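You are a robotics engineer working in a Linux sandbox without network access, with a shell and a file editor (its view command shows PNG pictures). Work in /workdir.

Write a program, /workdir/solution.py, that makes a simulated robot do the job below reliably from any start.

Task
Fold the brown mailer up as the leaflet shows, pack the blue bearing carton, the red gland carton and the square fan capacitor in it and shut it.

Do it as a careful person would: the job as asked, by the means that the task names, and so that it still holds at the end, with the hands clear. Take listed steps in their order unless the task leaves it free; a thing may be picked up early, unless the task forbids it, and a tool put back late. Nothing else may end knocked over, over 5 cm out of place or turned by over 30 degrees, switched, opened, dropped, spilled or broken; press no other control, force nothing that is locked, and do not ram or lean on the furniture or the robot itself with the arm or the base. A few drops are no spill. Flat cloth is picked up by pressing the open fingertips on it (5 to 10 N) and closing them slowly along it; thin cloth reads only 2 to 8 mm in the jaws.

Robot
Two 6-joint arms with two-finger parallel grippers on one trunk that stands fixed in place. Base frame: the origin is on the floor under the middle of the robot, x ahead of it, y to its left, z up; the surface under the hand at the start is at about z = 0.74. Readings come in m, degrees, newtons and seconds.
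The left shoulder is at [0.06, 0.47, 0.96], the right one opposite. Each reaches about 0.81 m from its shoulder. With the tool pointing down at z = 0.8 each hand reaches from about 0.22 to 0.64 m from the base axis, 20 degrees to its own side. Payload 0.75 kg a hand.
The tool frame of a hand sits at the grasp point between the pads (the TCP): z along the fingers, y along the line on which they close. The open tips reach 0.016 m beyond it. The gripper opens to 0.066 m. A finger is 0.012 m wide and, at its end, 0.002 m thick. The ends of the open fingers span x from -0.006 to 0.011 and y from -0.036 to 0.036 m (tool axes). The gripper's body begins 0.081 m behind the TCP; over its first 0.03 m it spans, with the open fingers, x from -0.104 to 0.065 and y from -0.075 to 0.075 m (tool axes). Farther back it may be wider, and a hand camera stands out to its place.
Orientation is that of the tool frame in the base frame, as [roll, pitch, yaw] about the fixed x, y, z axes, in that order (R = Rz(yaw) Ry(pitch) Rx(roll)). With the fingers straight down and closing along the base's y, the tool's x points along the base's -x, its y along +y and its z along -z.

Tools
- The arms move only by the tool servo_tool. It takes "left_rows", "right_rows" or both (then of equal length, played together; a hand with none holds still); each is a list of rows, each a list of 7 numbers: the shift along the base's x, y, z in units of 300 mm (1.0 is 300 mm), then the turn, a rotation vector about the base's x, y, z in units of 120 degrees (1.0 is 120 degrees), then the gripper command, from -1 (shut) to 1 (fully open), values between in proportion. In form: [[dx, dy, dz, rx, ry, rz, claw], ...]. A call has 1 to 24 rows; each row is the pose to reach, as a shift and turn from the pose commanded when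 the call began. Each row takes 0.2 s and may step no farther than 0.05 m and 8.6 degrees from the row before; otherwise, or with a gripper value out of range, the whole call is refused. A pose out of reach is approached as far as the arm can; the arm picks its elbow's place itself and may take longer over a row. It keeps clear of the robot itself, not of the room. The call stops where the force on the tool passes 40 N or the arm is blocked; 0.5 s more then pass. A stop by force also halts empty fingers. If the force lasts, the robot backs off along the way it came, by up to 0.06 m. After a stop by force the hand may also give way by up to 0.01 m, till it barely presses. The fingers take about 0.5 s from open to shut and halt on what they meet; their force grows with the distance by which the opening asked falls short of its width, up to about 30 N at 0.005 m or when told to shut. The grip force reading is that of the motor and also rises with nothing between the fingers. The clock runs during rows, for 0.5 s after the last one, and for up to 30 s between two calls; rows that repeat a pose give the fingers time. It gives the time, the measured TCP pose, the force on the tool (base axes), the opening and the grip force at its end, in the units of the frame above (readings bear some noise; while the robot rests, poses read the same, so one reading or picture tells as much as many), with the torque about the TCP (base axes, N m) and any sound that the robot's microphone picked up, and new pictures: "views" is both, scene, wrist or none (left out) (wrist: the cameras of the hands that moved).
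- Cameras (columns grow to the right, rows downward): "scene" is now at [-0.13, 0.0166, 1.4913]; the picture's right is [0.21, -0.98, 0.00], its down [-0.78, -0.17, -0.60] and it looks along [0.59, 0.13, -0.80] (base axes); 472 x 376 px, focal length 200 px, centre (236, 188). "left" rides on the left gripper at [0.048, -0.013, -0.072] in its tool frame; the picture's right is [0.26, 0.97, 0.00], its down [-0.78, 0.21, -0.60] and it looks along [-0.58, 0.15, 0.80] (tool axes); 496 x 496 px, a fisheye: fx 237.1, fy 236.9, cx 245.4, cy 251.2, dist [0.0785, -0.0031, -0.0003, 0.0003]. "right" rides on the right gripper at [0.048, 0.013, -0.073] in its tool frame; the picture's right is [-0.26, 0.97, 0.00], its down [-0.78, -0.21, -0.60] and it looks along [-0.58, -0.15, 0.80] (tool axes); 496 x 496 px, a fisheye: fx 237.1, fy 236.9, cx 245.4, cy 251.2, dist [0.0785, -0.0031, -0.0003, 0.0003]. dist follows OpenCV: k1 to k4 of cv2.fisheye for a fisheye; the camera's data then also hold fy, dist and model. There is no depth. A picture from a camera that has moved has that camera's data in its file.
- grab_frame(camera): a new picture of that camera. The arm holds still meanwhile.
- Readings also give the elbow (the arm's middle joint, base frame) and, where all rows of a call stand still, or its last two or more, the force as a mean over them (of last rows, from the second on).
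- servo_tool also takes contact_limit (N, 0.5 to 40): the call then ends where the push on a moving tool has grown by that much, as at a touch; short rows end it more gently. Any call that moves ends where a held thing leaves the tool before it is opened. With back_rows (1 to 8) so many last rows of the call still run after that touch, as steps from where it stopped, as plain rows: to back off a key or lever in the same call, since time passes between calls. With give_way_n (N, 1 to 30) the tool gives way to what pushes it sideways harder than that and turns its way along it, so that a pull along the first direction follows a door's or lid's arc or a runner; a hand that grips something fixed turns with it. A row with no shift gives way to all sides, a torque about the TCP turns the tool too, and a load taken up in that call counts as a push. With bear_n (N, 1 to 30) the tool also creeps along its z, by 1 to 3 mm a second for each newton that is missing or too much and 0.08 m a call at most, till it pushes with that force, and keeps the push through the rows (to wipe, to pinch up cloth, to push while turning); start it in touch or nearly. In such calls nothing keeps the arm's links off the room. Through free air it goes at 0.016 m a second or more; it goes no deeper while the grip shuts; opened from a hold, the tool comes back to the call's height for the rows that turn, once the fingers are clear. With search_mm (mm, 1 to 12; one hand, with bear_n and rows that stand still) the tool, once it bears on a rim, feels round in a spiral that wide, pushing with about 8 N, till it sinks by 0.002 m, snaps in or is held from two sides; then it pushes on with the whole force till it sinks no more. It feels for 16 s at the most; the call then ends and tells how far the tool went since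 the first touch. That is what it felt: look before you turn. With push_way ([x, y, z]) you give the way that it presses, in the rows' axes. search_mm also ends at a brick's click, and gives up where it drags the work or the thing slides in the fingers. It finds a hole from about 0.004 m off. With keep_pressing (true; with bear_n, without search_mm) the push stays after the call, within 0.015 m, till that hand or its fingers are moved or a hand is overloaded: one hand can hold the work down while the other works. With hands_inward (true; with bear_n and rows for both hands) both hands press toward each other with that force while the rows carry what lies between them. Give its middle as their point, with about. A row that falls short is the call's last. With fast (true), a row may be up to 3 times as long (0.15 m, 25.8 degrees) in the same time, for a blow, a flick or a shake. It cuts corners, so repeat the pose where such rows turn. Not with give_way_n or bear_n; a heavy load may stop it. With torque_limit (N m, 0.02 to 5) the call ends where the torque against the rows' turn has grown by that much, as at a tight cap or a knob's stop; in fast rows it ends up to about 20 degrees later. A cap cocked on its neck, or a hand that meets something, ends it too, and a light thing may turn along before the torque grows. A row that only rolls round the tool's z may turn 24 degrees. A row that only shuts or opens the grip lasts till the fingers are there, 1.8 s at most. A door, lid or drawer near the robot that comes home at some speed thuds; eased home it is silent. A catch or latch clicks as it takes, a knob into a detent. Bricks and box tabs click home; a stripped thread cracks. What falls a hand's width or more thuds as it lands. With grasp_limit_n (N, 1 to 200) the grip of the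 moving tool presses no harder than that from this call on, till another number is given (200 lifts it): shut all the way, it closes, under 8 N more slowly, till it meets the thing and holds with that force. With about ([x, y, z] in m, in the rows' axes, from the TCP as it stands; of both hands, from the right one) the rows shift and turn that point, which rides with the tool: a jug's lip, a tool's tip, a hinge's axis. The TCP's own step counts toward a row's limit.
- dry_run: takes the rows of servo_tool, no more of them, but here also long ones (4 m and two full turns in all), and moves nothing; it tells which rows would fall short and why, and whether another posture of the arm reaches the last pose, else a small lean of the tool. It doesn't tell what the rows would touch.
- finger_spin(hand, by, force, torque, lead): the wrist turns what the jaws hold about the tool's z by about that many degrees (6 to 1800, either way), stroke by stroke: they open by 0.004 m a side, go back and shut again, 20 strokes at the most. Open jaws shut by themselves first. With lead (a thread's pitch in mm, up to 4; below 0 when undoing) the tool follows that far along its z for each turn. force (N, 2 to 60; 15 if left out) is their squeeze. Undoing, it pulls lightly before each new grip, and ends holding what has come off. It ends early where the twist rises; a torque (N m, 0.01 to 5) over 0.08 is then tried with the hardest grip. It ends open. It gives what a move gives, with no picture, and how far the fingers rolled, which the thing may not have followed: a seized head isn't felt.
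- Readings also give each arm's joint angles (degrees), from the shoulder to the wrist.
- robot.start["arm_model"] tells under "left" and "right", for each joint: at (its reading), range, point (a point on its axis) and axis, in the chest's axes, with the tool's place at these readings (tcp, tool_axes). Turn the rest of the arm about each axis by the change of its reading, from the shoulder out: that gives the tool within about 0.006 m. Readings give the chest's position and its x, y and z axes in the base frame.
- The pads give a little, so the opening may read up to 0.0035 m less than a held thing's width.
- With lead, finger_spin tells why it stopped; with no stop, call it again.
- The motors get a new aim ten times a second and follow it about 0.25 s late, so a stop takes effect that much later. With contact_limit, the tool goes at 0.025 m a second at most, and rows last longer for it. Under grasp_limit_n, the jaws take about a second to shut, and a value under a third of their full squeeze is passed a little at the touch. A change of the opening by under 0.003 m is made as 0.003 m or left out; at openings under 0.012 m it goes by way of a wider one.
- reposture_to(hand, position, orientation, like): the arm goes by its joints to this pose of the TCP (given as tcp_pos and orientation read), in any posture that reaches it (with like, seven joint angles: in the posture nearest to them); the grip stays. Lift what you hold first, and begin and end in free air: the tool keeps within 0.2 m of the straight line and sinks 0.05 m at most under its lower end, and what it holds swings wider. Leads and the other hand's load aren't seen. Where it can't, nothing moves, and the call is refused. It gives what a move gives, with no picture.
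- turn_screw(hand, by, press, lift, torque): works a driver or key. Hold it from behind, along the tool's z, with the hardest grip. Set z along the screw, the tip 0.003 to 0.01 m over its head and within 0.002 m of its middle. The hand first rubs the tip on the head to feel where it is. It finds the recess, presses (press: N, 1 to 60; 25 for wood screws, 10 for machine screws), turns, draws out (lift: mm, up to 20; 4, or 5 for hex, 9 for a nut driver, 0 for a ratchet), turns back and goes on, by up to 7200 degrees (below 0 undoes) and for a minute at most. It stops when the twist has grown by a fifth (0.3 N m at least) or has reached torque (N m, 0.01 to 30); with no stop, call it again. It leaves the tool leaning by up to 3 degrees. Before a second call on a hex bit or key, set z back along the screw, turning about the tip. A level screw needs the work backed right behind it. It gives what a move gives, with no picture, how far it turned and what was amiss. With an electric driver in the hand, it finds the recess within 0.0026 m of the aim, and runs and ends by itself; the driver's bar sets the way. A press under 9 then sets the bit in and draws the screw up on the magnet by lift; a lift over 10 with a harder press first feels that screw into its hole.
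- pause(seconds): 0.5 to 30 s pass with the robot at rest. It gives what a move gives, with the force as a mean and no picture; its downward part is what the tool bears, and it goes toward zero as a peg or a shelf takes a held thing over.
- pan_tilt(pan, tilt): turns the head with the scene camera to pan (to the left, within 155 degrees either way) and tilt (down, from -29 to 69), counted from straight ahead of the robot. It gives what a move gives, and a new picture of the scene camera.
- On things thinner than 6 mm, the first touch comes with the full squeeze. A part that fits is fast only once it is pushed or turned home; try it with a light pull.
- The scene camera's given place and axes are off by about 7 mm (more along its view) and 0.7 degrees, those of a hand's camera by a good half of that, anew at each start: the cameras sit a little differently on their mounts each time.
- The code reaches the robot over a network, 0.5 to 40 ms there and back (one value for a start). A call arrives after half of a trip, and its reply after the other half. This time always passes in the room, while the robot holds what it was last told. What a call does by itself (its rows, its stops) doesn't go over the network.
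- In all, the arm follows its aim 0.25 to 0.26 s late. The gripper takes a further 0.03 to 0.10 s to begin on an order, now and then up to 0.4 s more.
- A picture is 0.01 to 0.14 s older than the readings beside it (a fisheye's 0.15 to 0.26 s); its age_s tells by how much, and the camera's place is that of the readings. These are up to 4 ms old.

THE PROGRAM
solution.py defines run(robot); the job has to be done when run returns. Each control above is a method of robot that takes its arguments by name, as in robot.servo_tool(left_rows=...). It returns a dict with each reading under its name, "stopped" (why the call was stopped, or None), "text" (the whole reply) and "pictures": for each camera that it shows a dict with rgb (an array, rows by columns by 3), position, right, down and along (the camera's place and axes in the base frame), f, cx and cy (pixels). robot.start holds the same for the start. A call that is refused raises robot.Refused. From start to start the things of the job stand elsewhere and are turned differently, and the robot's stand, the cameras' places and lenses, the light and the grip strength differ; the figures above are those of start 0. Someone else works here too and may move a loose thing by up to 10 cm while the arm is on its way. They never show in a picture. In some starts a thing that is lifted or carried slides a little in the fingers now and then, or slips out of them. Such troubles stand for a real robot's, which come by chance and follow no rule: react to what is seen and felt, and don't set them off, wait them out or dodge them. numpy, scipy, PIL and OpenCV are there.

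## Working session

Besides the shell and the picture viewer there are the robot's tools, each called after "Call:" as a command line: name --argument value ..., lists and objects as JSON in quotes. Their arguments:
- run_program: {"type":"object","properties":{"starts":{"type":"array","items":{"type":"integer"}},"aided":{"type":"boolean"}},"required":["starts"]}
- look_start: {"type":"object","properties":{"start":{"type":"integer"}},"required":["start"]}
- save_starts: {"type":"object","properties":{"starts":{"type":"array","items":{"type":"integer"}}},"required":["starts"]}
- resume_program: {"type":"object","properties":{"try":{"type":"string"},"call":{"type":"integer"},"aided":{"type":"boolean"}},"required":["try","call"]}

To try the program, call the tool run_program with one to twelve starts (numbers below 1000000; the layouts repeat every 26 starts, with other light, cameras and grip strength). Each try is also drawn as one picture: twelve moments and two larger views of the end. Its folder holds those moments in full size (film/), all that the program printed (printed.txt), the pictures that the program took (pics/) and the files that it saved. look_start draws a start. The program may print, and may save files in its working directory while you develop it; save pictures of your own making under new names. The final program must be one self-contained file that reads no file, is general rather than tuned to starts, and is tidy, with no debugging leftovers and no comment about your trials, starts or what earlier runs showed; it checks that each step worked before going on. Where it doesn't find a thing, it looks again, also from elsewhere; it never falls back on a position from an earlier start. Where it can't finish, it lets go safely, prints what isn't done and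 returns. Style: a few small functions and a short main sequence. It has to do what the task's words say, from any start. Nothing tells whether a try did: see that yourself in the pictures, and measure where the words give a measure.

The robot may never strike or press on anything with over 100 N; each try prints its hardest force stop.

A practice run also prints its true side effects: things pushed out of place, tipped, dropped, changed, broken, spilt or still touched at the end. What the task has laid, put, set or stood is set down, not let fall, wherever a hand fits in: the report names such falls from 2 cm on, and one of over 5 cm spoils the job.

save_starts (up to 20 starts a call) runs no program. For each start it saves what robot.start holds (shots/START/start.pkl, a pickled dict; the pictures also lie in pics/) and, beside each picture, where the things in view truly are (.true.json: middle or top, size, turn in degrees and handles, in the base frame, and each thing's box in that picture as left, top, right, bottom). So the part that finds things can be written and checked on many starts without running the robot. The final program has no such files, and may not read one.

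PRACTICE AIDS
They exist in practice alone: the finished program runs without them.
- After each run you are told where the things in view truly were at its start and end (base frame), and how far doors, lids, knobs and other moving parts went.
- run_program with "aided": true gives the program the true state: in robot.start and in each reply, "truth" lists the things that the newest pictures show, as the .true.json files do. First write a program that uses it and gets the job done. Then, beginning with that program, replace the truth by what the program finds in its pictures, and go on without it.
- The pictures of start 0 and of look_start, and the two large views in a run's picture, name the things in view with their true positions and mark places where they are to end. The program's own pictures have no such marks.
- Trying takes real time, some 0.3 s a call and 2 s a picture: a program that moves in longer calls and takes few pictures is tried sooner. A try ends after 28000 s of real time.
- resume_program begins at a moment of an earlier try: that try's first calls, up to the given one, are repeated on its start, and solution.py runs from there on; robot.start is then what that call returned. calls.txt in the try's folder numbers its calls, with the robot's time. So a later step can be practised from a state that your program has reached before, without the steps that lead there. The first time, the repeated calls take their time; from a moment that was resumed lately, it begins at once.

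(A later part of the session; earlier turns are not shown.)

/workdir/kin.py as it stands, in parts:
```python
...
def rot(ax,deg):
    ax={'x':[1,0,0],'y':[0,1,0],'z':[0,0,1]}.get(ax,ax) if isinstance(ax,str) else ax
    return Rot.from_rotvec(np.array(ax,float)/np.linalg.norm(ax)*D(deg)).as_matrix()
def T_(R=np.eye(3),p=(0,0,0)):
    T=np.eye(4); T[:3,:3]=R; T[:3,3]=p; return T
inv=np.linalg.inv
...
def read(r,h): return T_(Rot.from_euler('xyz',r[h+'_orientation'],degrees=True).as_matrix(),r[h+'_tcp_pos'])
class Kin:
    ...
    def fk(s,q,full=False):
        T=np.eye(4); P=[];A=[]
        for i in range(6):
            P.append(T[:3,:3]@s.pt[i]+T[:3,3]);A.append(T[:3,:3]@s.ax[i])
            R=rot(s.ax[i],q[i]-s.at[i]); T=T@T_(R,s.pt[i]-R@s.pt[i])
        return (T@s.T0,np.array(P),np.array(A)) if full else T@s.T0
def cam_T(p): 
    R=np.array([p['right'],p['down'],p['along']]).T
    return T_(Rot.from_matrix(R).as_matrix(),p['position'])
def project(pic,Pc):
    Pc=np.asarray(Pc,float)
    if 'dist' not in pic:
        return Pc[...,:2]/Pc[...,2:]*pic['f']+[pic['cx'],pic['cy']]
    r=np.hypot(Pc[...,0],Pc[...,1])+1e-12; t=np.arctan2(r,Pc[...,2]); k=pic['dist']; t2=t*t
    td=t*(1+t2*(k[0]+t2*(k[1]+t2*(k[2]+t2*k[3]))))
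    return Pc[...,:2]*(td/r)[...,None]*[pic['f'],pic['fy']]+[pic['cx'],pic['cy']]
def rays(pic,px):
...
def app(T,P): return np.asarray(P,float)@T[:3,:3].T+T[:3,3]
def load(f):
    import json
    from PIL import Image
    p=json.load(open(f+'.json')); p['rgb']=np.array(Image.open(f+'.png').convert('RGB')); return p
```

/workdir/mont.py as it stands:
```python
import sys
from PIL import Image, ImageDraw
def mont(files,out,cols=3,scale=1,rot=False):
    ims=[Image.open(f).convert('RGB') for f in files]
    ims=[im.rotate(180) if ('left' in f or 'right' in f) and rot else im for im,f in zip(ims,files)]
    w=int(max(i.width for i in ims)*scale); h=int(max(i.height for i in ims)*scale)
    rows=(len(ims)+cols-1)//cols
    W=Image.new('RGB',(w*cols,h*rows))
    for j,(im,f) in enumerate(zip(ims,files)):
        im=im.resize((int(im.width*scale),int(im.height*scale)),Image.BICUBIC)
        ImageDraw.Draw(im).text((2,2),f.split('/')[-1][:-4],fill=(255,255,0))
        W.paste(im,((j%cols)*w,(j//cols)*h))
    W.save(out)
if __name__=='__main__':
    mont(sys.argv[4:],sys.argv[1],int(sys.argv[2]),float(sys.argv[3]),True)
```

```bash
cd /workdir; ls runs/004_start0/pics/*.png | xargs -n1 basename | tr '\n' ' '; python3 - <<'E'
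from kin import *
import cv2
from PIL import Image
out=[]
for n in (2,3):
    p=load(f'runs/004_start0/pics/00{n}_right')
    out.append(np.array(Image.fromarray(p['rgb'][120:420,60:436]).rotate(180).resize((376*3,300*3),Image.LANCZOS)))
Image.fromarray(np.vstack(out)).save('v/a.png')
E
python3 mont.py v/b.png 3 1 runs/004_start0/pics/0{15,17,20,21}_right.png runs/004_start0/pics/0{18,19}_left.png
```

```text
000_left.png 000_right.png 000_scene.png 001_right.png 002_right.png 003_right.png 006_left.png 006_scene.png 007_left.png 007_scene.png 008_left.png 008_scene.png 009_left.png 009_scene.png 010_left.png 010_scene.png 011_left.png 011_scene.png 012_left.png 012_scene.png 013_left.png 013_scene.png 014_left.png 014_scene.png 015_left.png 015_scene.png 016_left.png 017_right.png 017_scene.png 018_left.png 019_right.png 019_scene.png 020_left.png 021_left.png 023_right.png 023_scene.png 024_right.png 024_scene.png Traceback (most recent call last):
  File "/workdir/mont.py", line 15, in <module>
    mont(sys.argv[4:],sys.argv[1],int(sys.argv[2]),float(sys.argv[3]),True)
    ~~~~^^^^^^^^^^^^^^^^^^^^^^^^^^^^^^^^^^^^^^^^^^^^^^^^^^^^^^^^^^^^^^^^^^^
  File "/workdir/mont.py", line 4, in mont
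    ims=[Image.open(f).convert('RGB') for f in files]
         ~~~~~~~~~~^^^
    fp = builtins.open(filename, "rb")
FileNotFoundError: [Errno 2] No such file or directory: 'runs/004_start0/pics/015_right.png'
```

View /workdir/v/a.png

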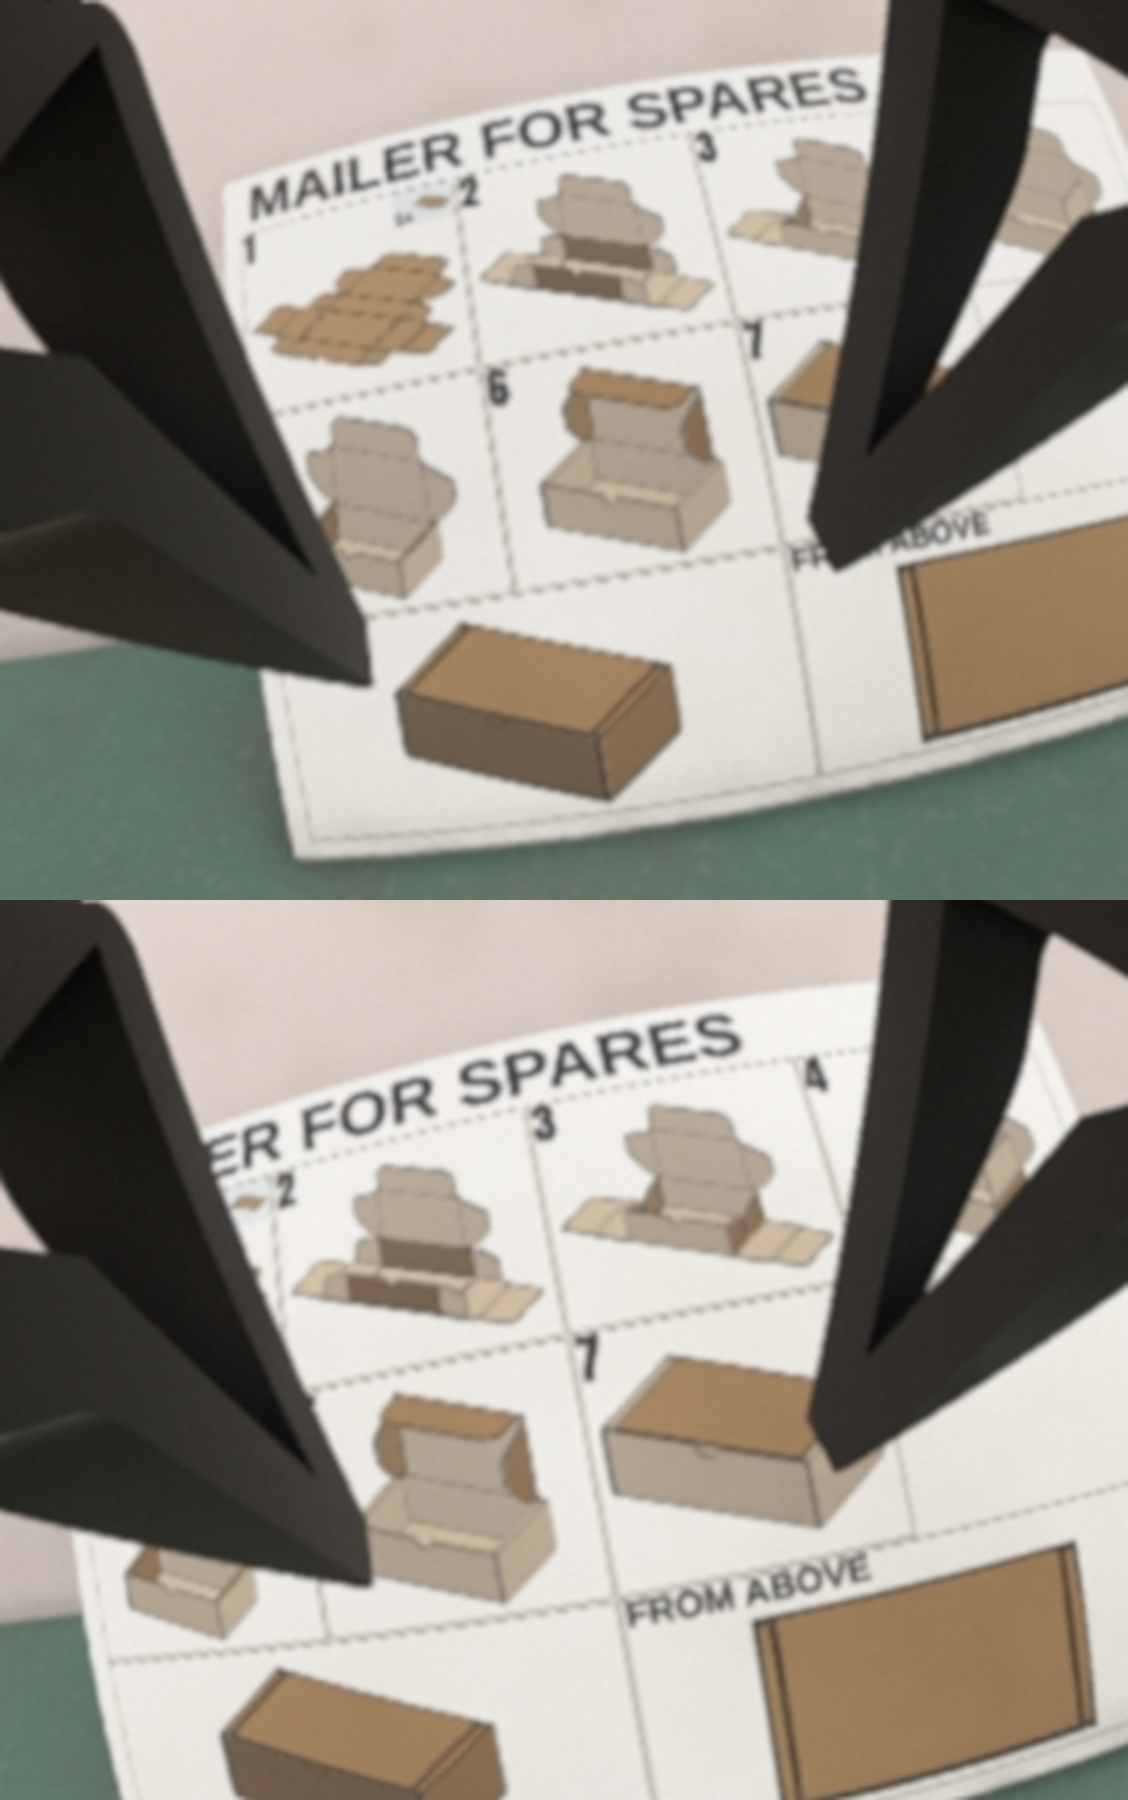

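View /workdir/v/b.png

```text
The path /workdir/v/b.png does not exist. Please provide a valid path.
```

```bash
cd /workdir; python3 mont.py v/b.png 3 1.1 runs/004_start0/pics/0{17,19,23,24}_right.png runs/004_start0/pics/0{20,21}_left.png
```

```text
(no output)
```

View /workdir/v/b.png

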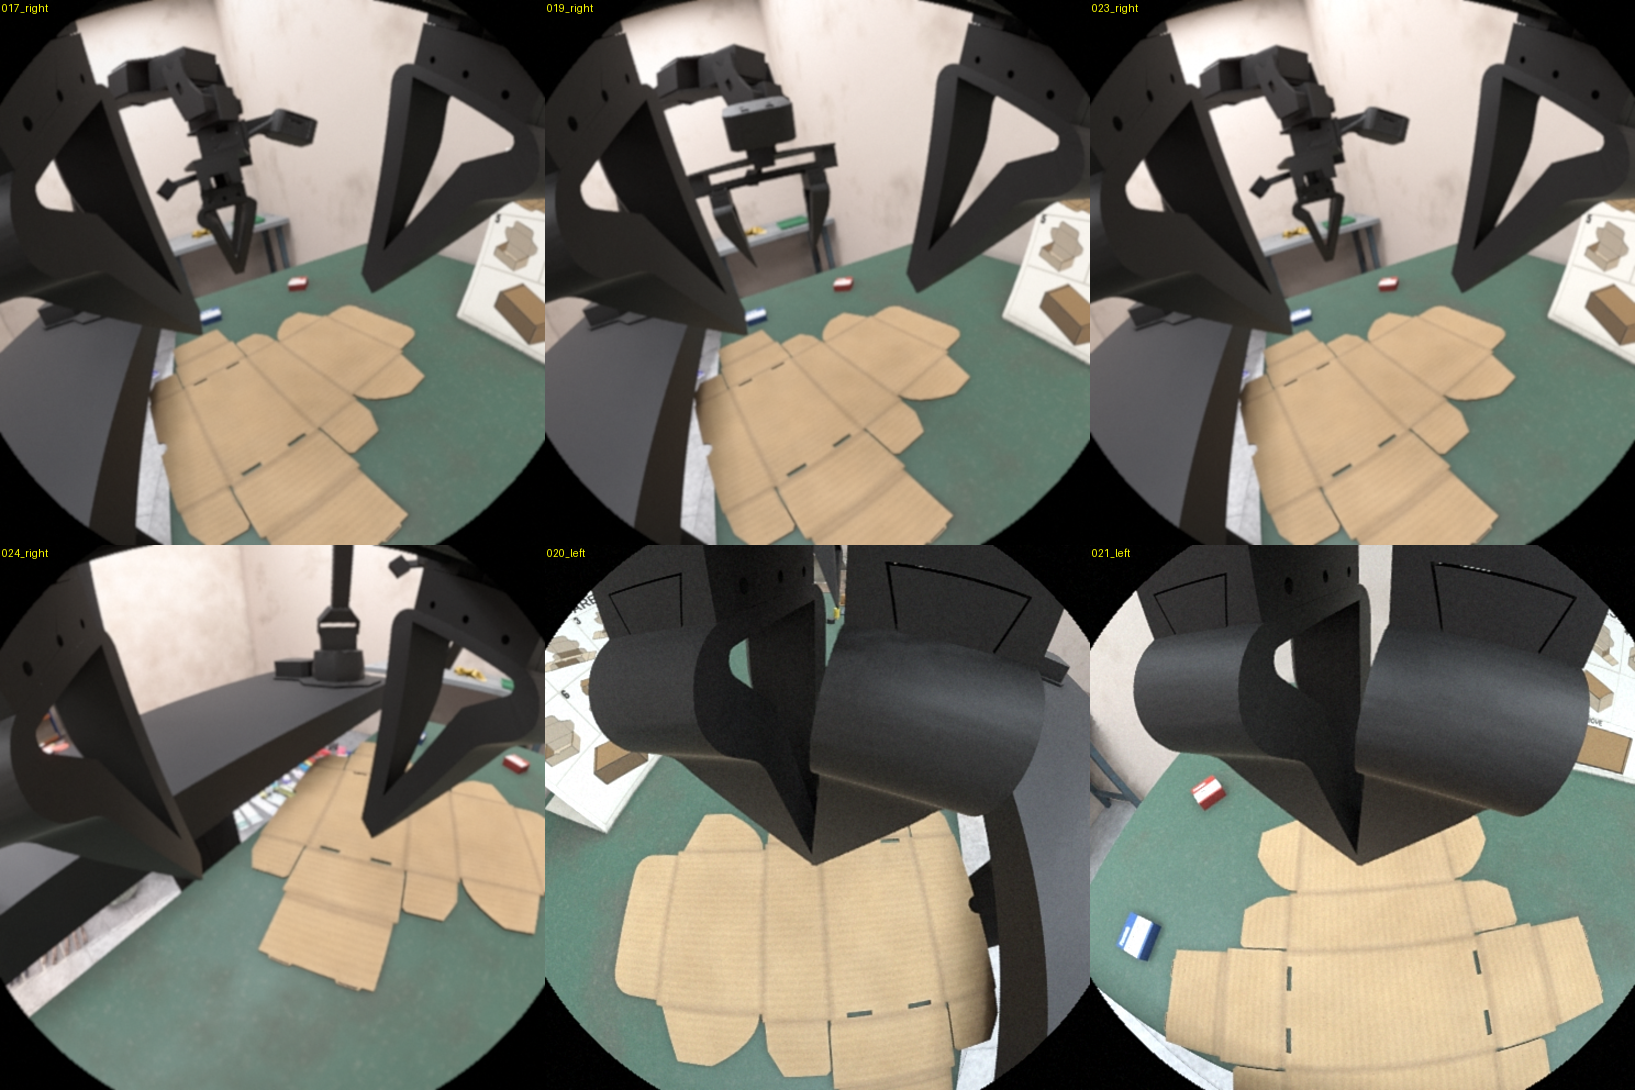

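```bash
cd /workdir; cat > rect.py <<'E'
from kin import *
import cv2
from PIL import Image
def rectify(p,Tcm,u0=-0.14,u1=0.30,v0=-0.25,v1=0.25,res=0.0005,z=0.003):
    u=np.arange(u1,u0,-res); v=np.arange(v1,v0,-res)
    U,V=np.meshgrid(u,v,indexing='ij')
    P=np.stack([U,V,np.full_like(U,z)],-1)
    px=project(p,app(Tcm,P)).astype(np.float32)
    return cv2.remap(p['rgb'],px[...,0],px[...,1],cv2.INTER_CUBIC)
if __name__=='__main__':
    M=T_(rot('z',14.3),[0.300,0.111,0.740])
    ims=[]
    for n in (6,7,8,9,10,11,12,13,14,15,20,21):
        p=load(f'runs/004_start0/pics/{n:03d}_left')
        ims.append(rectify(p,inv(cam_T(p))@M,res=0.00125))
    Image.fromarray(np.vstack([np.hstack(ims[i:i+4]) for i in (0,4,8)])).save('v/a.png')
E
python3 rect.py
```

```text
(no output)
```

View /workdir/v/a.png

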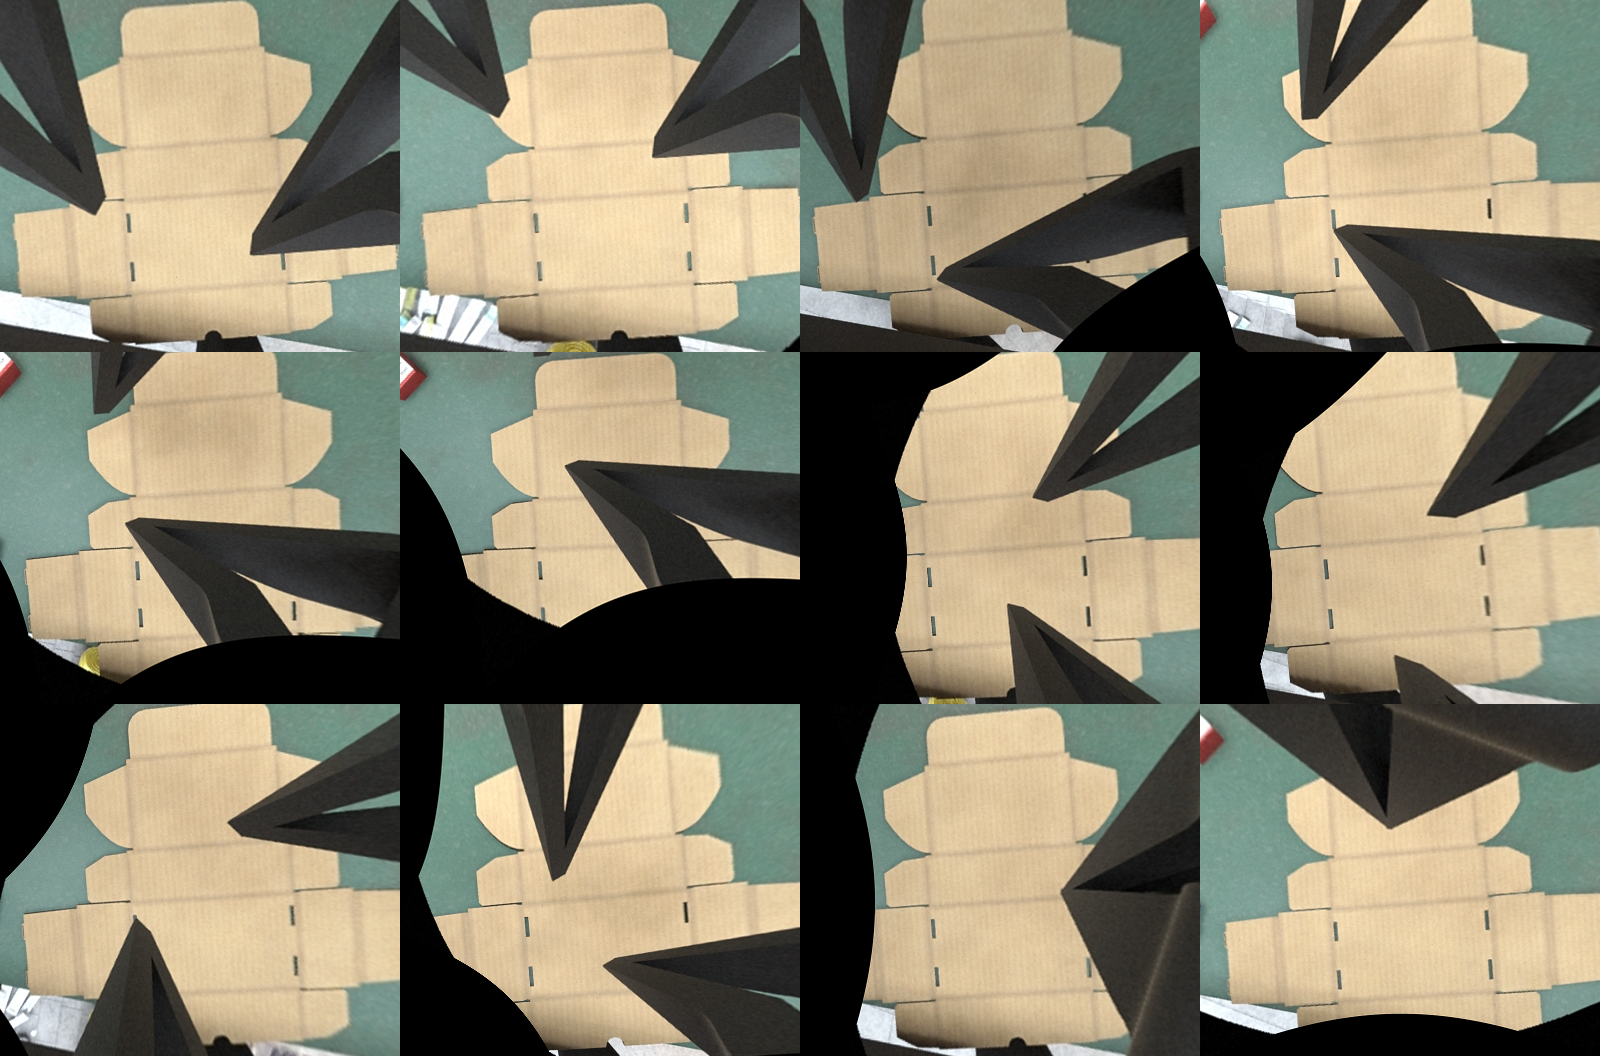

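```bash
cd /workdir; cat > tmpl.py <<'E'
from kin import *
from rect import rectify
import cv2, pickle
from PIL import Image
from scipy.ndimage import map_coordinates, gaussian_filter
# creases + slots only (known from hinge positions), refined by image alignment
lines=[((56.5,-85),(56.5,85)),((-56.5,-85),(-56.5,85)),((119.5,-80),(119.5,80)),((229.5,-80),(229.5,80))]
for s in (1,-1):
    lines+=[((130,87*s),(220,87*s)),((65,95*s),(112,95*s)),((-65,95*s),(-112,95*s)),((-48,164.75*s),(48,164.75*s))]
P=[];N=[]
for a,b in lines:
    a=np.array(a,float);b=np.array(b,float);L=np.linalg.norm(b-a);t=(b-a)/L
    for s in np.arange(0,L,4): P.append([*(a+t*s),3]);N.append([-t[1],t[0],0])
P=np.array(P)/1000;N=np.array(N)
def fit(p,T):
    g=gaussian_filter(p['rgb'].astype(float),(0.7,0.7,0)); card=(g[...,0]-g[...,2]>25)&(g[...,0]>110)
    for rng in (0.016,0.012,0.008,0.005,0.004,0.004):
        o=np.linspace(-rng,rng,41)
        def prof(d):
            acc=0;ok=True
            for t in (-0.004,-0.002,0,0.002,0.004):
                px=project(p,app(T,P[:,None]+(o[:,None]+d)*N[:,None]+t*np.cross(N,[0,0,1])[:,None]))
                acc=acc+map_coordinates(g[...,0],[px[...,1],px[...,0]],order=1); ok=ok&(map_coordinates(card*1.,[px[...,1],px[...,0]],order=1)>.99)
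            return acc/5,ok
        a,k1=prof(-0.006);b,k2=prof(0.006);c=0
        for d in (-.0015,0,.0015): x,k3=prof(d); c=c+x/3
        sc=np.where(k1&k2&k3,np.minimum(a,b)*0+(a+b)/2-c,0); i=sc.argmax(1); ok=(sc.max(1)>5)&(i>0)&(i<40)
        obs=project(p,app(T,P+o[i][:,None]*N))[ok]
        from scipy.optimize import least_squares
        def res(x):
            Tn=T@T_(Rot.from_rotvec(x[:3]).as_matrix(),x[3:]); Ti=inv(Tn)
            d=rays(p,obs)@Ti[:3,:3].T; c0=Ti[:3,3]; Q=c0+d*((0.003-c0[2])/d[:,2])[:,None]
            return np.r_[((Q-P[ok])*N[ok]).sum(1)*1000,x[:3]*5,x[3:]*20]
        r=least_squares(res,np.zeros(6),loss='cauchy',f_scale=0.7 if rng<.009 else 3); x=r.x
        T=T@T_(Rot.from_rotvec(x[:3]).as_matrix(),x[3:])
    print(ok.sum(),np.median(abs(r.fun)))
    return T
M=T_(rot('z',14.3+3),[0.305,0.100,0.740])
ims=[]
for n in (6,7,8,9,10,12,14,15,20,21):
    p=load(f'runs/004_start0/pics/{n:03d}_left')
    T=fit(p,inv(cam_T(p))@M)
    im=rectify(p,T).astype(float); im[(im.max(2)<75)]=np.nan
    ims+=[im,im[:,::-1]]
A=np.nan_to_num(np.nanmedian(ims,0)).astype(np.uint8)
A=cv2.resize(A[:,:520],None,fx=2,fy=2,interpolation=cv2.INTER_CUBIC)
for u in range(-140,300,20):
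    y=int((300-u)*4+.5); cv2.line(A,(0,y),(1040,y),(0,0,255),1) if u%20==0 else 0; cv2.putText(A,str(u),(0,y),0,.5,(255,255,255))
for v in range(0,250,20):
    x=int((250-v)*4+1.5); cv2.line(A,(x,0),(x,1760),(0,0,255),1); cv2.putText(A,str(v),(x,14),0,.5,(255,255,255))
Image.fromarray(A).save('v/a.png')
E
python3 tmpl.py 2>&1 | grep -v Warn
```

```text
272 0.20245183768474728
258 0.206652862174906
211 0.20698179547840034
197 0.20612321453294946
162 0.2064621705936201
205 0.19367722947799537
241 0.20378673209453524
188 0.1987998468653343
238 0.1962537132570094
235 0.4114742712300057
```

View /workdir/v/a.png

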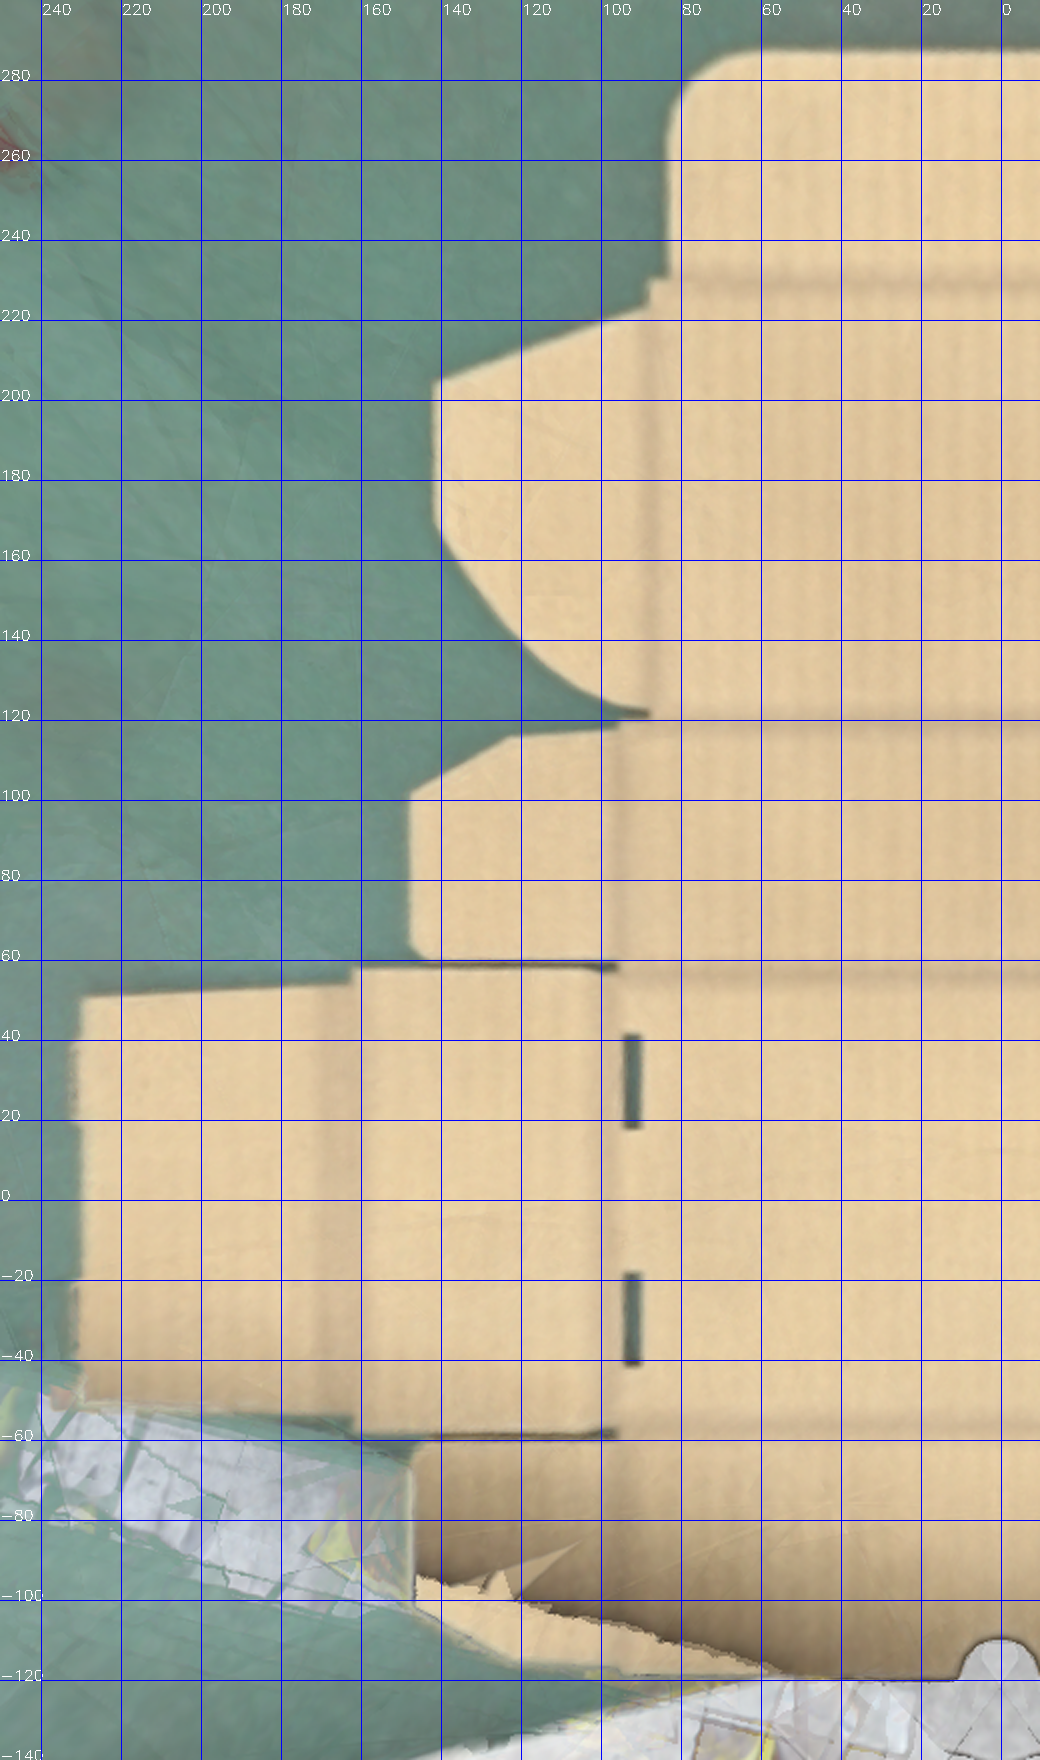

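```bash
cd /workdir; cat > model.py <<'E'
from kin import *
import cv2
from scipy.ndimage import map_coordinates
from scipy.optimize import least_squares
TH=0.003
def mir(h): return h+[(u,-v) for u,v in h[::-1]]
def miru(h): return h+[(-u,v) for u,v in h[::-1]]
EAR=[(59.5,95),(59.5,143),(64,147.3),(101.5,147.3),(115.5,123),(118,95)]
PAN={'base':(None,None,None,[(56.5,98.2),(-56.5,98.2),(-56.5,-98.2),(56.5,-98.2)]),
 'back':('base',(56.5,0),(0,-1),mir([(56.5,95),(119.5,95)])),
 'front':('base',(-56.5,0),(0,1),mir([(-56.5,95),(-119.5,95),(-119.5,10),(-112.5,7)])),
 'lid':('back',(119.5,0),(0,-1),mir([(119.5,87.3),(229.5,87.3)])),
 'tuck':('lid',(229.5,0),(0,-1),mir([(229.5,82.7),(268,82.8),(277,79.8),(283.3,73),(286.3,62)]))}
for s,n in ((1,'L'),(-1,'R')):
    f=lambda h:[(u,s*v) for u,v in h]
    PAN['bear'+n]=('back',(88,95*s),(s,0),f(EAR))
    PAN['fear'+n]=('front',(-88,95*s),(s,0),f([(-u,v) for u,v in EAR]))
    PAN['wing'+n]=('lid',(173,87*s),(s,0),f([(122.5,87),(123.5,97),(128,107),(139.5,120),(153,131),(169,141),(204,141),(223,87)]))
    PAN['outer'+n]=('base',(0,98.2*s),(s,0),f(miru([(58,98.2),(58,161.3)])))
    PAN['top'+n]=('outer'+n,(0,161.3*s),(s,0),f(miru([(54.2,161.3),(54,168.2)])))
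    PAN['inner'+n]=('top'+n,(0,168.2*s),(s,0),f(miru([(54,168.2),(50.7,229.7)])))
def frames(ang):
    F={'base':np.eye(4)}
    for n,(par,pv,ax,_) in PAN.items():
        if par:
            R=rot([*ax,0],ang.get(n,0)); c=np.array([*pv,1.5])/1000
            F[n]=F[par]@T_(R,c-R@c)
    return F
POLY={n:np.array(v[3])/1000 for n,v in PAN.items()}
def flat_edges(step=0.004):
    P=[];N=[]
    polys=[q.astype(np.float32)*1000 for q in POLY.values()]
    ins=lambda q:any(cv2.pointPolygonTest(g,(float(q[0]*1000),float(q[1]*1000)),False)>=0 for g in polys)
    for n,q in POLY.items():
        for a,b in zip(q,np.roll(q,-1,0)):
            L=np.linalg.norm(b-a);t=(b-a)/L;nn=np.array([t[1],-t[0]]); k=int(L/step)
            for s in (np.arange(k)+.5)/max(k,1):
                c=a+(b-a)*s
                m=nn if not cv2.pointPolygonTest(q.astype(np.float32)*1000,tuple(map(float,(c+nn*3e-4)*1000)),False)>0 else -nn
                if not any(ins(c+m*d) for d in (.001,.003,.006)): P.append([*c,TH]);N.append([*m,0])
    return np.array(P),np.array(N)
FP,FN=flat_edges()
def samp(im,px): return cv2.remap(im,px[...,0].astype(np.float32),px[...,1].astype(np.float32),cv2.INTER_LINEAR,borderValue=0)
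def fit_flat(p,T,ranges=(20,12,6,3,3),prior=(0.1,0.03)):
    """T: mailer in camera frame"""
    rgb=p['rgb'].astype(np.float32); T0=T
    red=cv2.GaussianBlur(rgb[...,0]-0.5*rgb[...,1],(0,0),0.6); dark=(cv2.GaussianBlur(rgb.max(2),(0,0),1)<72).astype(np.float32)
    for rng in ranges:
        c=inv(T)[:3,3]; P=FP.copy(); P[((c-P)*FN).sum(1)>0,2]=0
        a=project(p,app(T,P)); t=project(p,app(T,P+1e-3*np.cross(FN,[0,0,1])))-a; n=t[:,::-1]*[1,-1]; n/=np.linalg.norm(n,axis=1)[:,None]
        n*=np.sign(((project(p,app(T,P+1e-3*FN))-a)*n).sum(1))[:,None]
        o=np.arange(-rng-2,rng+2.01,.25); L=a[:,None]+o[:,None]*n[:,None]
        s=samp(red,L); g=s[:,:-8]-s[:,8:]; d=samp(dark,L)
        i=g[:,4:-4].argmax(1)+4; k=np.arange(len(a))
        y0,y1,y2=g[k,i-2],g[k,i],g[k,i+2]; off=o[i+4]+np.clip(.25*(y0-y2)/(y0-2*y1+y2-1e-6),-.5,.5)
        ok=(y1>14)&(abs(off)<rng)&(np.array([d[j,max(0,i[j]-6):i[j]+16].max() for j in k])<.1)&(a>3).all(1)&(a<np.array(rgb.shape[1::-1])-4).all(1)
        obs=(a+off[:,None]*n)[ok]
        def res(x):
            Tn=T_(Rot.from_rotvec(x[:3]).as_matrix(),x[3:])@T; E=Tn@inv(T0)
            return np.r_[((project(p,app(Tn,P[ok]))-obs)*n[ok]).sum(1),Rot.from_matrix(E[:3,:3]).as_rotvec()/prior[0],E[:3,3]/prior[1]]
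        r=least_squares(res,np.zeros(6),loss='cauchy',f_scale=max(.4,rng/5),x_scale='jac'); T=T_(Rot.from_rotvec(r.x[:3]).as_matrix(),r.x[3:])@T
    return T,ok.sum(),np.median(abs(r.fun))
def draw(p,T,ang={},im=None,k=1,col=(255,0,255)):
    im=cv2.resize(p['rgb'],None,fx=k,fy=k,interpolation=cv2.INTER_CUBIC) if im is None else im
    F=frames(ang)
    for n,q in POLY.items():
        for a,b in zip(q,np.roll(q,-1,0)):
            Q=np.c_[np.linspace(a,b,8),np.full(8,TH)]
            cv2.polylines(im,[(((project(p,app(T@F[n],Q))+.5)*k-.5)*16).astype(np.int32)],False,col,1,cv2.LINE_AA,4)
    return im
E
cat > err1.py <<'E'
from model import *
import pickle
from PIL import Image
np.set_printoptions(suppress=True,precision=1,linewidth=200)
st,log=pickle.load(open('runs/004_start0/log.pkl','rb'))
M=T_(rot('z',14.3),[0.300,0.111,0.740]); ims=[]
for h,c,r in log[4:]:
    for cam,p in r['pictures'].items():
        C=cam_T(p)
        G=M if cam!='left' else T_(rot('z',14.3+3),[0.305,0.100,0.740])
        T,n,e=fit_flat(p,inv(C)@G)
        Ct=M@inv(T)
        if cam=='scene':
            if r is log[4][2] or r is log[-1][2]: print(cam,n,round(e,2),(Ct[:3,3]-C[:3,3])*1000,Rot.from_matrix(Ct[:3,:3]@C[:3,:3].T).as_rotvec(degrees=True))
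            continue
        ims.append(draw(p,T)[::-1,::-1])
        X=read(r,cam); Xt=Ct@inv(C)@X; w=Rot.from_matrix(Xt[:3,:3]@X[:3,:3].T).as_rotvec(degrees=True)
        print(cam,n,round(e,2),'dp',(Xt[:3,3]-X[:3,3])*1000,'w',w,'w tool',X[:3,:3].T@w,'q',np.array(r[cam+'_joint angles']))
ims=[cv2.resize(i,(330,330),interpolation=cv2.INTER_AREA) for i in ims]+[np.zeros((330,330,3),np.uint8)]*4
Image.fromarray(np.vstack([np.hstack(ims[i:i+5]) for i in (0,5,10,15)])).save('v/a.png')
E
python3 err1.py
```

```text
scene 279 0.11 [-9.9  1.6  3.8] [ 0.  -0.3 -0. ]
left 264 0.13 dp [ 2.   5.3 -7.7] w [-0.2  0.5 -4.4] w tool [-2.   0.5  3.9] q [43.4 34.1  0.  71.  19.7 97.1 42.1]
left 289 0.27 dp [ 1.3  5.3 -8.4] w [-0.2  0.9 -3.9] w tool [-1.8  0.8  3.5] q [ 33.4  58.    0.   27.2  17.9 119.4  38.7]
left 225 0.14 dp [ 4.6  3.7 -7.1] w [ 0.5  1.4 -4.5] w tool [-1.4  1.4  4.3] q [ 46.1  20.5   0.  108.7   6.2  71.3  13.7]
left 248 0.16 dp [ 4.7  2.4 -6.8] w [ 1.2  1.7 -4.1] w tool [-0.5  1.9  4.2] q [ 43.4  27.4   0.   94.9  -5.1  76.7 -14.6]
left 231 0.2 dp [ 4.6  2.6 -7.1] w [ 1.   1.9 -4.1] w tool [-0.3  1.9  4.2] q [ 35.3  33.5   0.   84.5  -7.6  80.2 -22.2]
left 166 0.15 dp [ 1.8  2.8 -7.1] w [ 0.9  1.4 -3.8] w tool [-0.5  1.6  3.8] q [ 33.   51.6   0.   50.5  -8.2  95.8 -26.6]
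left 149 0.15 dp [ 3.2 -0.3 -8.2] w [ 1.7  0.7 -4.6] w tool [0.6 1.9 4.5] q [ 49.6  29.7   0.   91.1   0.8  61.5 -40.5]
left 192 0.14 dp [ 0.4 -4.8 -8.2] w [ 0.9 -0.1 -5.1] w tool [1.7 1.  4.8] q [ 39.7   6.6   0.  124.6  25.5  40.2 -68.7]
left 301 0.24 dp [ 1.7 -0.7 -8.2] w [ 1.7  1.1 -4.5] w tool [1.9 1.  4.4] q [ 38.   22.3   0.   96.2   1.2  62.5 -82.3]
left 195 0.13 dp [ 5.8  0.9 -8.5] w [ 1.6  0.5 -4.7] w tool [-0.8  1.5  4.7] q [ 52.7  22.5   0.  107.9   0.5  49.9   7.2]
left 277 0.16 dp [ 5.9  4.7 -7.6] w [ 1.8  0.3 -4.3] w tool [-1.8  0.2  4.3] q [49.1 20.9  0.  83.7 -0.4 76.1 48.7]
right 293 0.13 dp [-1.   0.9 -0.1] w [ 1.8  2.6 -5.6] w tool [ 1.  -2.   6.1] q [ 43.7  13.1   0.   95.7  32.5  51.9 -62.1]
left 264 0.11 dp [ 3.4 -0.4 -7.9] w [ 1.9  0.6 -4.2] w tool [0.6 1.9 4.2] q [ 48.2  20.9   0.   82.9   0.8  76.8 -41.9]
right 289 0.12 dp [-1.1  0.9 -0.1] w [ 1.8  2.7 -5.6] w tool [ 0.9 -1.9  6.1] q [ 43.7  13.2   0.   95.5  32.6  52.  -62.1]
left 200 0.12 dp [ 3.3 -0.3 -7.8] w [ 1.8  0.6 -4.3] w tool [0.6 1.9 4.2] q [ 48.2  20.9   0.   82.8   0.8  76.8 -41.9]
left 238 0.17 dp [ 6.3  4.8 -7.6] w [ 1.7  0.3 -4.3] w tool [-1.7  0.3  4.3] q [48.6 21.   0.  83.1 -0.5 76.3 48.6]
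right 295 0.12 dp [-1.   1.1 -0.1] w [ 1.8  2.6 -5.6] w tool [ 1.  -1.9  6.1] q [ 43.7  13.3   0.   95.4  32.6  52.1 -62.1]
scene 303 0.11 [-8.5  0.4  4.6] [ 0.1 -0.2 -0. ]
right 222 0.2 dp [-2.  -2.2 -3.1] w [ 1.2  0.8 -5.9] w tool [ 2.2 -1.5  5.5] q [  44.    26.5    0.    83.1   14.3   76.7 -109.7]
```

```bash
cd /workdir; cat > err2.py <<'E'
from model import *
import pickle
np.set_printoptions(suppress=True,precision=2,linewidth=200)
st,log=pickle.load(open('runs/004_start0/log.pkl','rb'))
M=T_(rot('z',14.3),[0.300,0.111,0.740]); data=[]
K=Kin(st['arm_model']['left'])
for h,c,r in log[4:]:
    p=r['pictures'].get('left')
    if p:
        C=cam_T(p); T,n,e=fit_flat(p,inv(C)@T_(rot('z',14.3+3),[0.305,0.100,0.740]))
        q=np.array(r['left_joint angles'])[[0,1,3,4,5,6]]; X=read(r,'left')
        data.append((q,X,inv(X)@C,T)); 
        print((K.fk(q)[:3,3]-X[:3,3])*1000,(inv(X)@C)[:3,3]*1000)
def X6(x): return T_(Rot.from_rotvec(D(x[:3])).as_matrix(),x[3:]/1000)
def res(x,sag,show=False):
    out=[]
    for q,X,E,T in data:
        F,P,A=K.fk(q,True)
        com=[(P[1]+P[2])/2,(P[2]+P[4])/2,(P[4]*.6+F[:3,3]*.4)]; m=[.8,.7,.9]
        tq=np.array([sum(A[j]@np.cross(c-P[j],[0,0,-9.8*mm]) for k,(c,mm) in enumerate(zip(com,m)) if k>=[0,0,1,1,2,2][j]) for j in range(6)])
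        Xt=K.fk(q+x[:6]+sag*tq*x[18:24])@inv(F)@X
        Mm=Xt@E@X6(x[6:12])@T; Ed=inv(M@X6(x[12:18]*[0,0,1,1,1,0]))@Mm
        pt=app(inv(Mm),Xt[:3,3])
        out.append(np.r_[(app(Ed,pt)-pt)*1000,Rot.from_matrix(Ed[:3,:3]).as_rotvec(degrees=True)*3])
    if show: print(np.array(out))
    return np.r_[np.ravel(out),x[:6]/4*.5,x[6:9]/.4*.5,x[9:12]/3*.5,x[12:18],x[18:]/1*.5]
for sag in (0,1):
    r=least_squares(res,np.zeros(24),args=(sag,)); print(r.x.reshape(4,6)); res(r.x,sag,True)
E
python3 err2.py
```

```text
[0.14 0.25 0.3 ] [ 49.45 -12.93 -72.55]
[-0.52 -0.19  0.23] [ 49.63 -12.98 -72.62]
[-0.18 -0.28 -0.26] [ 49.31 -13.6  -72.66]
[0.42 0.48 0.37] [ 49.21 -13.42 -73.14]
[0.37 0.14 0.08] [ 48.98 -13.78 -73.09]
[ 0.36 -0.02  0.47] [ 48.8  -13.57 -73.2 ]
[-0.37  0.06 -0.11] [ 48.21 -13.92 -73.27]
[ 0.73 -0.29  0.22] [ 47.92 -13.34 -73.03]
[ 0.01  0.05 -0.07] [ 47.75 -13.62 -73.01]
[ 0.22  0.04 -0.22] [ 48.56 -13.28 -73.18]
[ 0.04 -0.09  0.37] [ 49.16 -12.82 -73.02]
[0.29 0.09 0.04] [ 48.39 -13.69 -73.16]
[ 0.31 -0.16  0.44] [ 48.39 -13.69 -73.06]
[ 0.26  0.12 -0.29] [ 49.12 -12.92 -73.21]
[[-0.1   0.78 -0.98 -1.05  1.88 -3.53]
 [-0.05 -0.14 -0.07  0.5  -0.98  7.48]
 [ 0.   -0.    0.54 -0.34  0.75  0.  ]
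 [ 0.    0.    0.    0.    0.    0.  ]]
[[-0.17 -0.03 -0.57  0.07  0.02  0.08]
 [-0.97  0.28 -0.52  0.03 -0.44 -0.09]
 [ 0.08  0.17  0.19 -0.22 -0.07 -0.14]
 [ 0.11  0.39 -0.1  -0.23 -0.12  0.02]
 [-0.46  0.11  0.09  0.11 -0.17  0.28]
 [ 0.58 -0.33 -0.56  0.71  1.31  0.28]
 [-0.18  0.17 -0.16 -0.18  0.01  0.05]
 [ 0.88 -0.05  1.39  0.14  0.02 -0.03]
 [-0.63  0.13  0.34 -0.24 -0.46 -0.14]
 [ 0.06  0.16  0.39 -0.02 -0.2  -0.05]
 [ 0.35 -0.29  0.05  0.08  0.12  0.07]
 [ 0.01  0.29  0.09 -0.24 -0.   -0.17]
 [ 0.1   0.12 -0.02 -0.09 -0.03  0.  ]
 [-0.1  -0.37  0.05  0.13 -0.07  0.07]]
[[-0.05  1.51 -1.21 -1.07  1.83 -3.62]
 [-0.09 -0.13 -0.07  0.63 -0.36  6.65]
 [-0.    0.    0.42 -0.13  0.21  0.  ]
 [ 0.   -0.07  0.03 -0.28  0.01 -0.  ]]
[[ 0.07 -0.21 -0.45 -0.11  0.06  0.16]
 [-0.72  0.49  0.28 -0.38 -0.64 -0.05]
 [ 0.07 -0.07 -0.18 -0.03  0.04 -0.13]
 [ 0.12  0.13 -0.28 -0.18 -0.1  -0.04]
 [-0.37  0.03  0.12  0.08 -0.23  0.21]
 [ 0.75 -0.25  0.18  0.48  1.03  0.23]
 [-0.23  0.06 -0.14 -0.22 -0.02  0.04]
 [ 0.84  0.25  0.72  0.46  0.27  0.12]
 [-0.7   0.12  0.16 -0.2  -0.33 -0.15]
 [-0.13  0.2   0.11  0.17 -0.22 -0.07]
 [ 0.23 -0.27 -0.06  0.3   0.07  0.06]
 [ 0.02  0.11 -0.03 -0.18  0.02 -0.17]
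 [ 0.11 -0.06 -0.14 -0.04 -0.01  0.  ]
 [-0.21 -0.34 -0.06  0.34 -0.12  0.06]]
```

```bash
cd /workdir; cat >> kin.py <<'E'
def jac(K,q):
    F,P,A=K.fk(q,True); return F,np.vstack([np.cross(A,F[:3,3]-P).T,A.T])
def ik(K,X,q):
    q=np.array(q,float)
    for _ in range(30):
        F,J=jac(K,q); e=np.r_[X[:3,3]-F[:3,3],Rot.from_matrix(X[:3,:3]@F[:3,:3].T).as_rotvec()]
        if abs(e).max()<1e-6: break
        dq=np.degrees(np.linalg.solve(J.T@J+1e-5*np.eye(6),J.T@e)); q+=dq*min(1,20/abs(dq).max())
    return q
E
cat > err3.py <<'E'
from kin import *
import pickle
np.set_printoptions(suppress=True,precision=2,linewidth=200)
st,log=pickle.load(open('runs/004_start0/log.pkl','rb'))
K=Kin(st['arm_model']['left']); qp=K.at
for h,c,r in log:
    if h!='left': continue
    q=np.array(r['left_joint angles'])[[0,1,3,4,5,6]]; q=ik(K,read(r,h),q); qc=ik(K,c,q)
    F,J=jac(K,q); w=np.r_[r['left_mean force'],r['left_moment']]
    print('move',np.round(q-qp).astype(int),'lag',qc-q,'tau',-J.T@w); qp=q
E
python3 err3.py
```

```text
move [ 25  34 -35  20  22  23] lag [-0.01  0.66 -0.41  0.58 -0.09 -0.29] tau [-0.93 -0.94 -4.02  0.51 -2.47 -0.01]
move [-10  24 -44  -2  22  -3] lag [-0.18  0.07 -0.03  0.37 -0.05 -0.07] tau [-1.34 -1.83 -3.59  0.1  -3.59 -0.04]
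move [ 13 -38  82 -12 -48 -25] lag [ 0.48 -1.05  0.1  -0.22 -0.15 -0.13] tau [ 0.44 -0.23  3.64 -0.1   2.28 -0.07]
move [ -3   7 -14 -11   5 -28] lag [ 0.18  0.62 -0.93 -0.62  0.67  0.38] tau [ 0.15 -0.94 -3.86 -0.31 -1.98 -0.06]
move [ -8   6 -10  -2   4  -8] lag [ 0.01  0.41 -1.   -0.8   0.8   0.15] tau [ 0.31 -1.14 -4.22 -0.29 -2.34 -0.03]
move [ -2  18 -34  -1  15  -4] lag [ 0.11  0.18 -0.59 -0.81  0.45  0.15] tau [ 0.5  -1.8  -4.64 -0.25 -3.46 -0.04]
move [ 17 -22  40   9 -34 -14] lag [ 0.81 -1.75  0.42 -0.86 -0.87  0.92] tau [0.09 0.02 4.09 0.15 2.65 0.03]
move [-10 -23  34  25 -21 -28] lag [ 0.29 -1.4   0.88 -0.77 -1.41  0.63] tau [ 0.25 -0.29  3.3  -0.29  1.75  0.04]
move [ -2  16 -29 -24  22 -14] lag [ 0.43  0.46 -0.27 -1.18 -1.16  0.79] tau [-0.25 -1.   -3.88 -0.19 -2.17 -0.07]
move [ 15   0  12  -1 -13  90] lag [ 0.39  0.32 -0.44 -0.44 -0.14  0.87] tau [ 0.24  0.92  2.57  0.11  1.08 -0.  ]
move [ -4  -2 -24  -1  26  42] lag [-0.5  -0.24 -0.93  0.39  0.44 -0.19] tau [-0.24 -1.76 -3.03 -0.22 -1.2  -0.01]
move [ -1   0  -1   1   1 -91] lag [ 0.36 -0.21 -0.11 -0.84 -0.27  0.45] tau [-0.31 -1.33 -3.91 -0.07 -2.21 -0.02]
move [0 0 0 0 0 0] lag [ 0.38 -0.26 -0.01 -0.83 -0.32  0.47] tau [-0.03  0.05 -0.84 -0.02 -0.81 -0.  ]
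move [ 0  0  0 -1 -1 91] lag [-0.07 -0.23 -0.37  0.56  0.28 -0.1 ] tau [ 0.28 -0.25 -0.62  0.   -0.42 -0.01]
```

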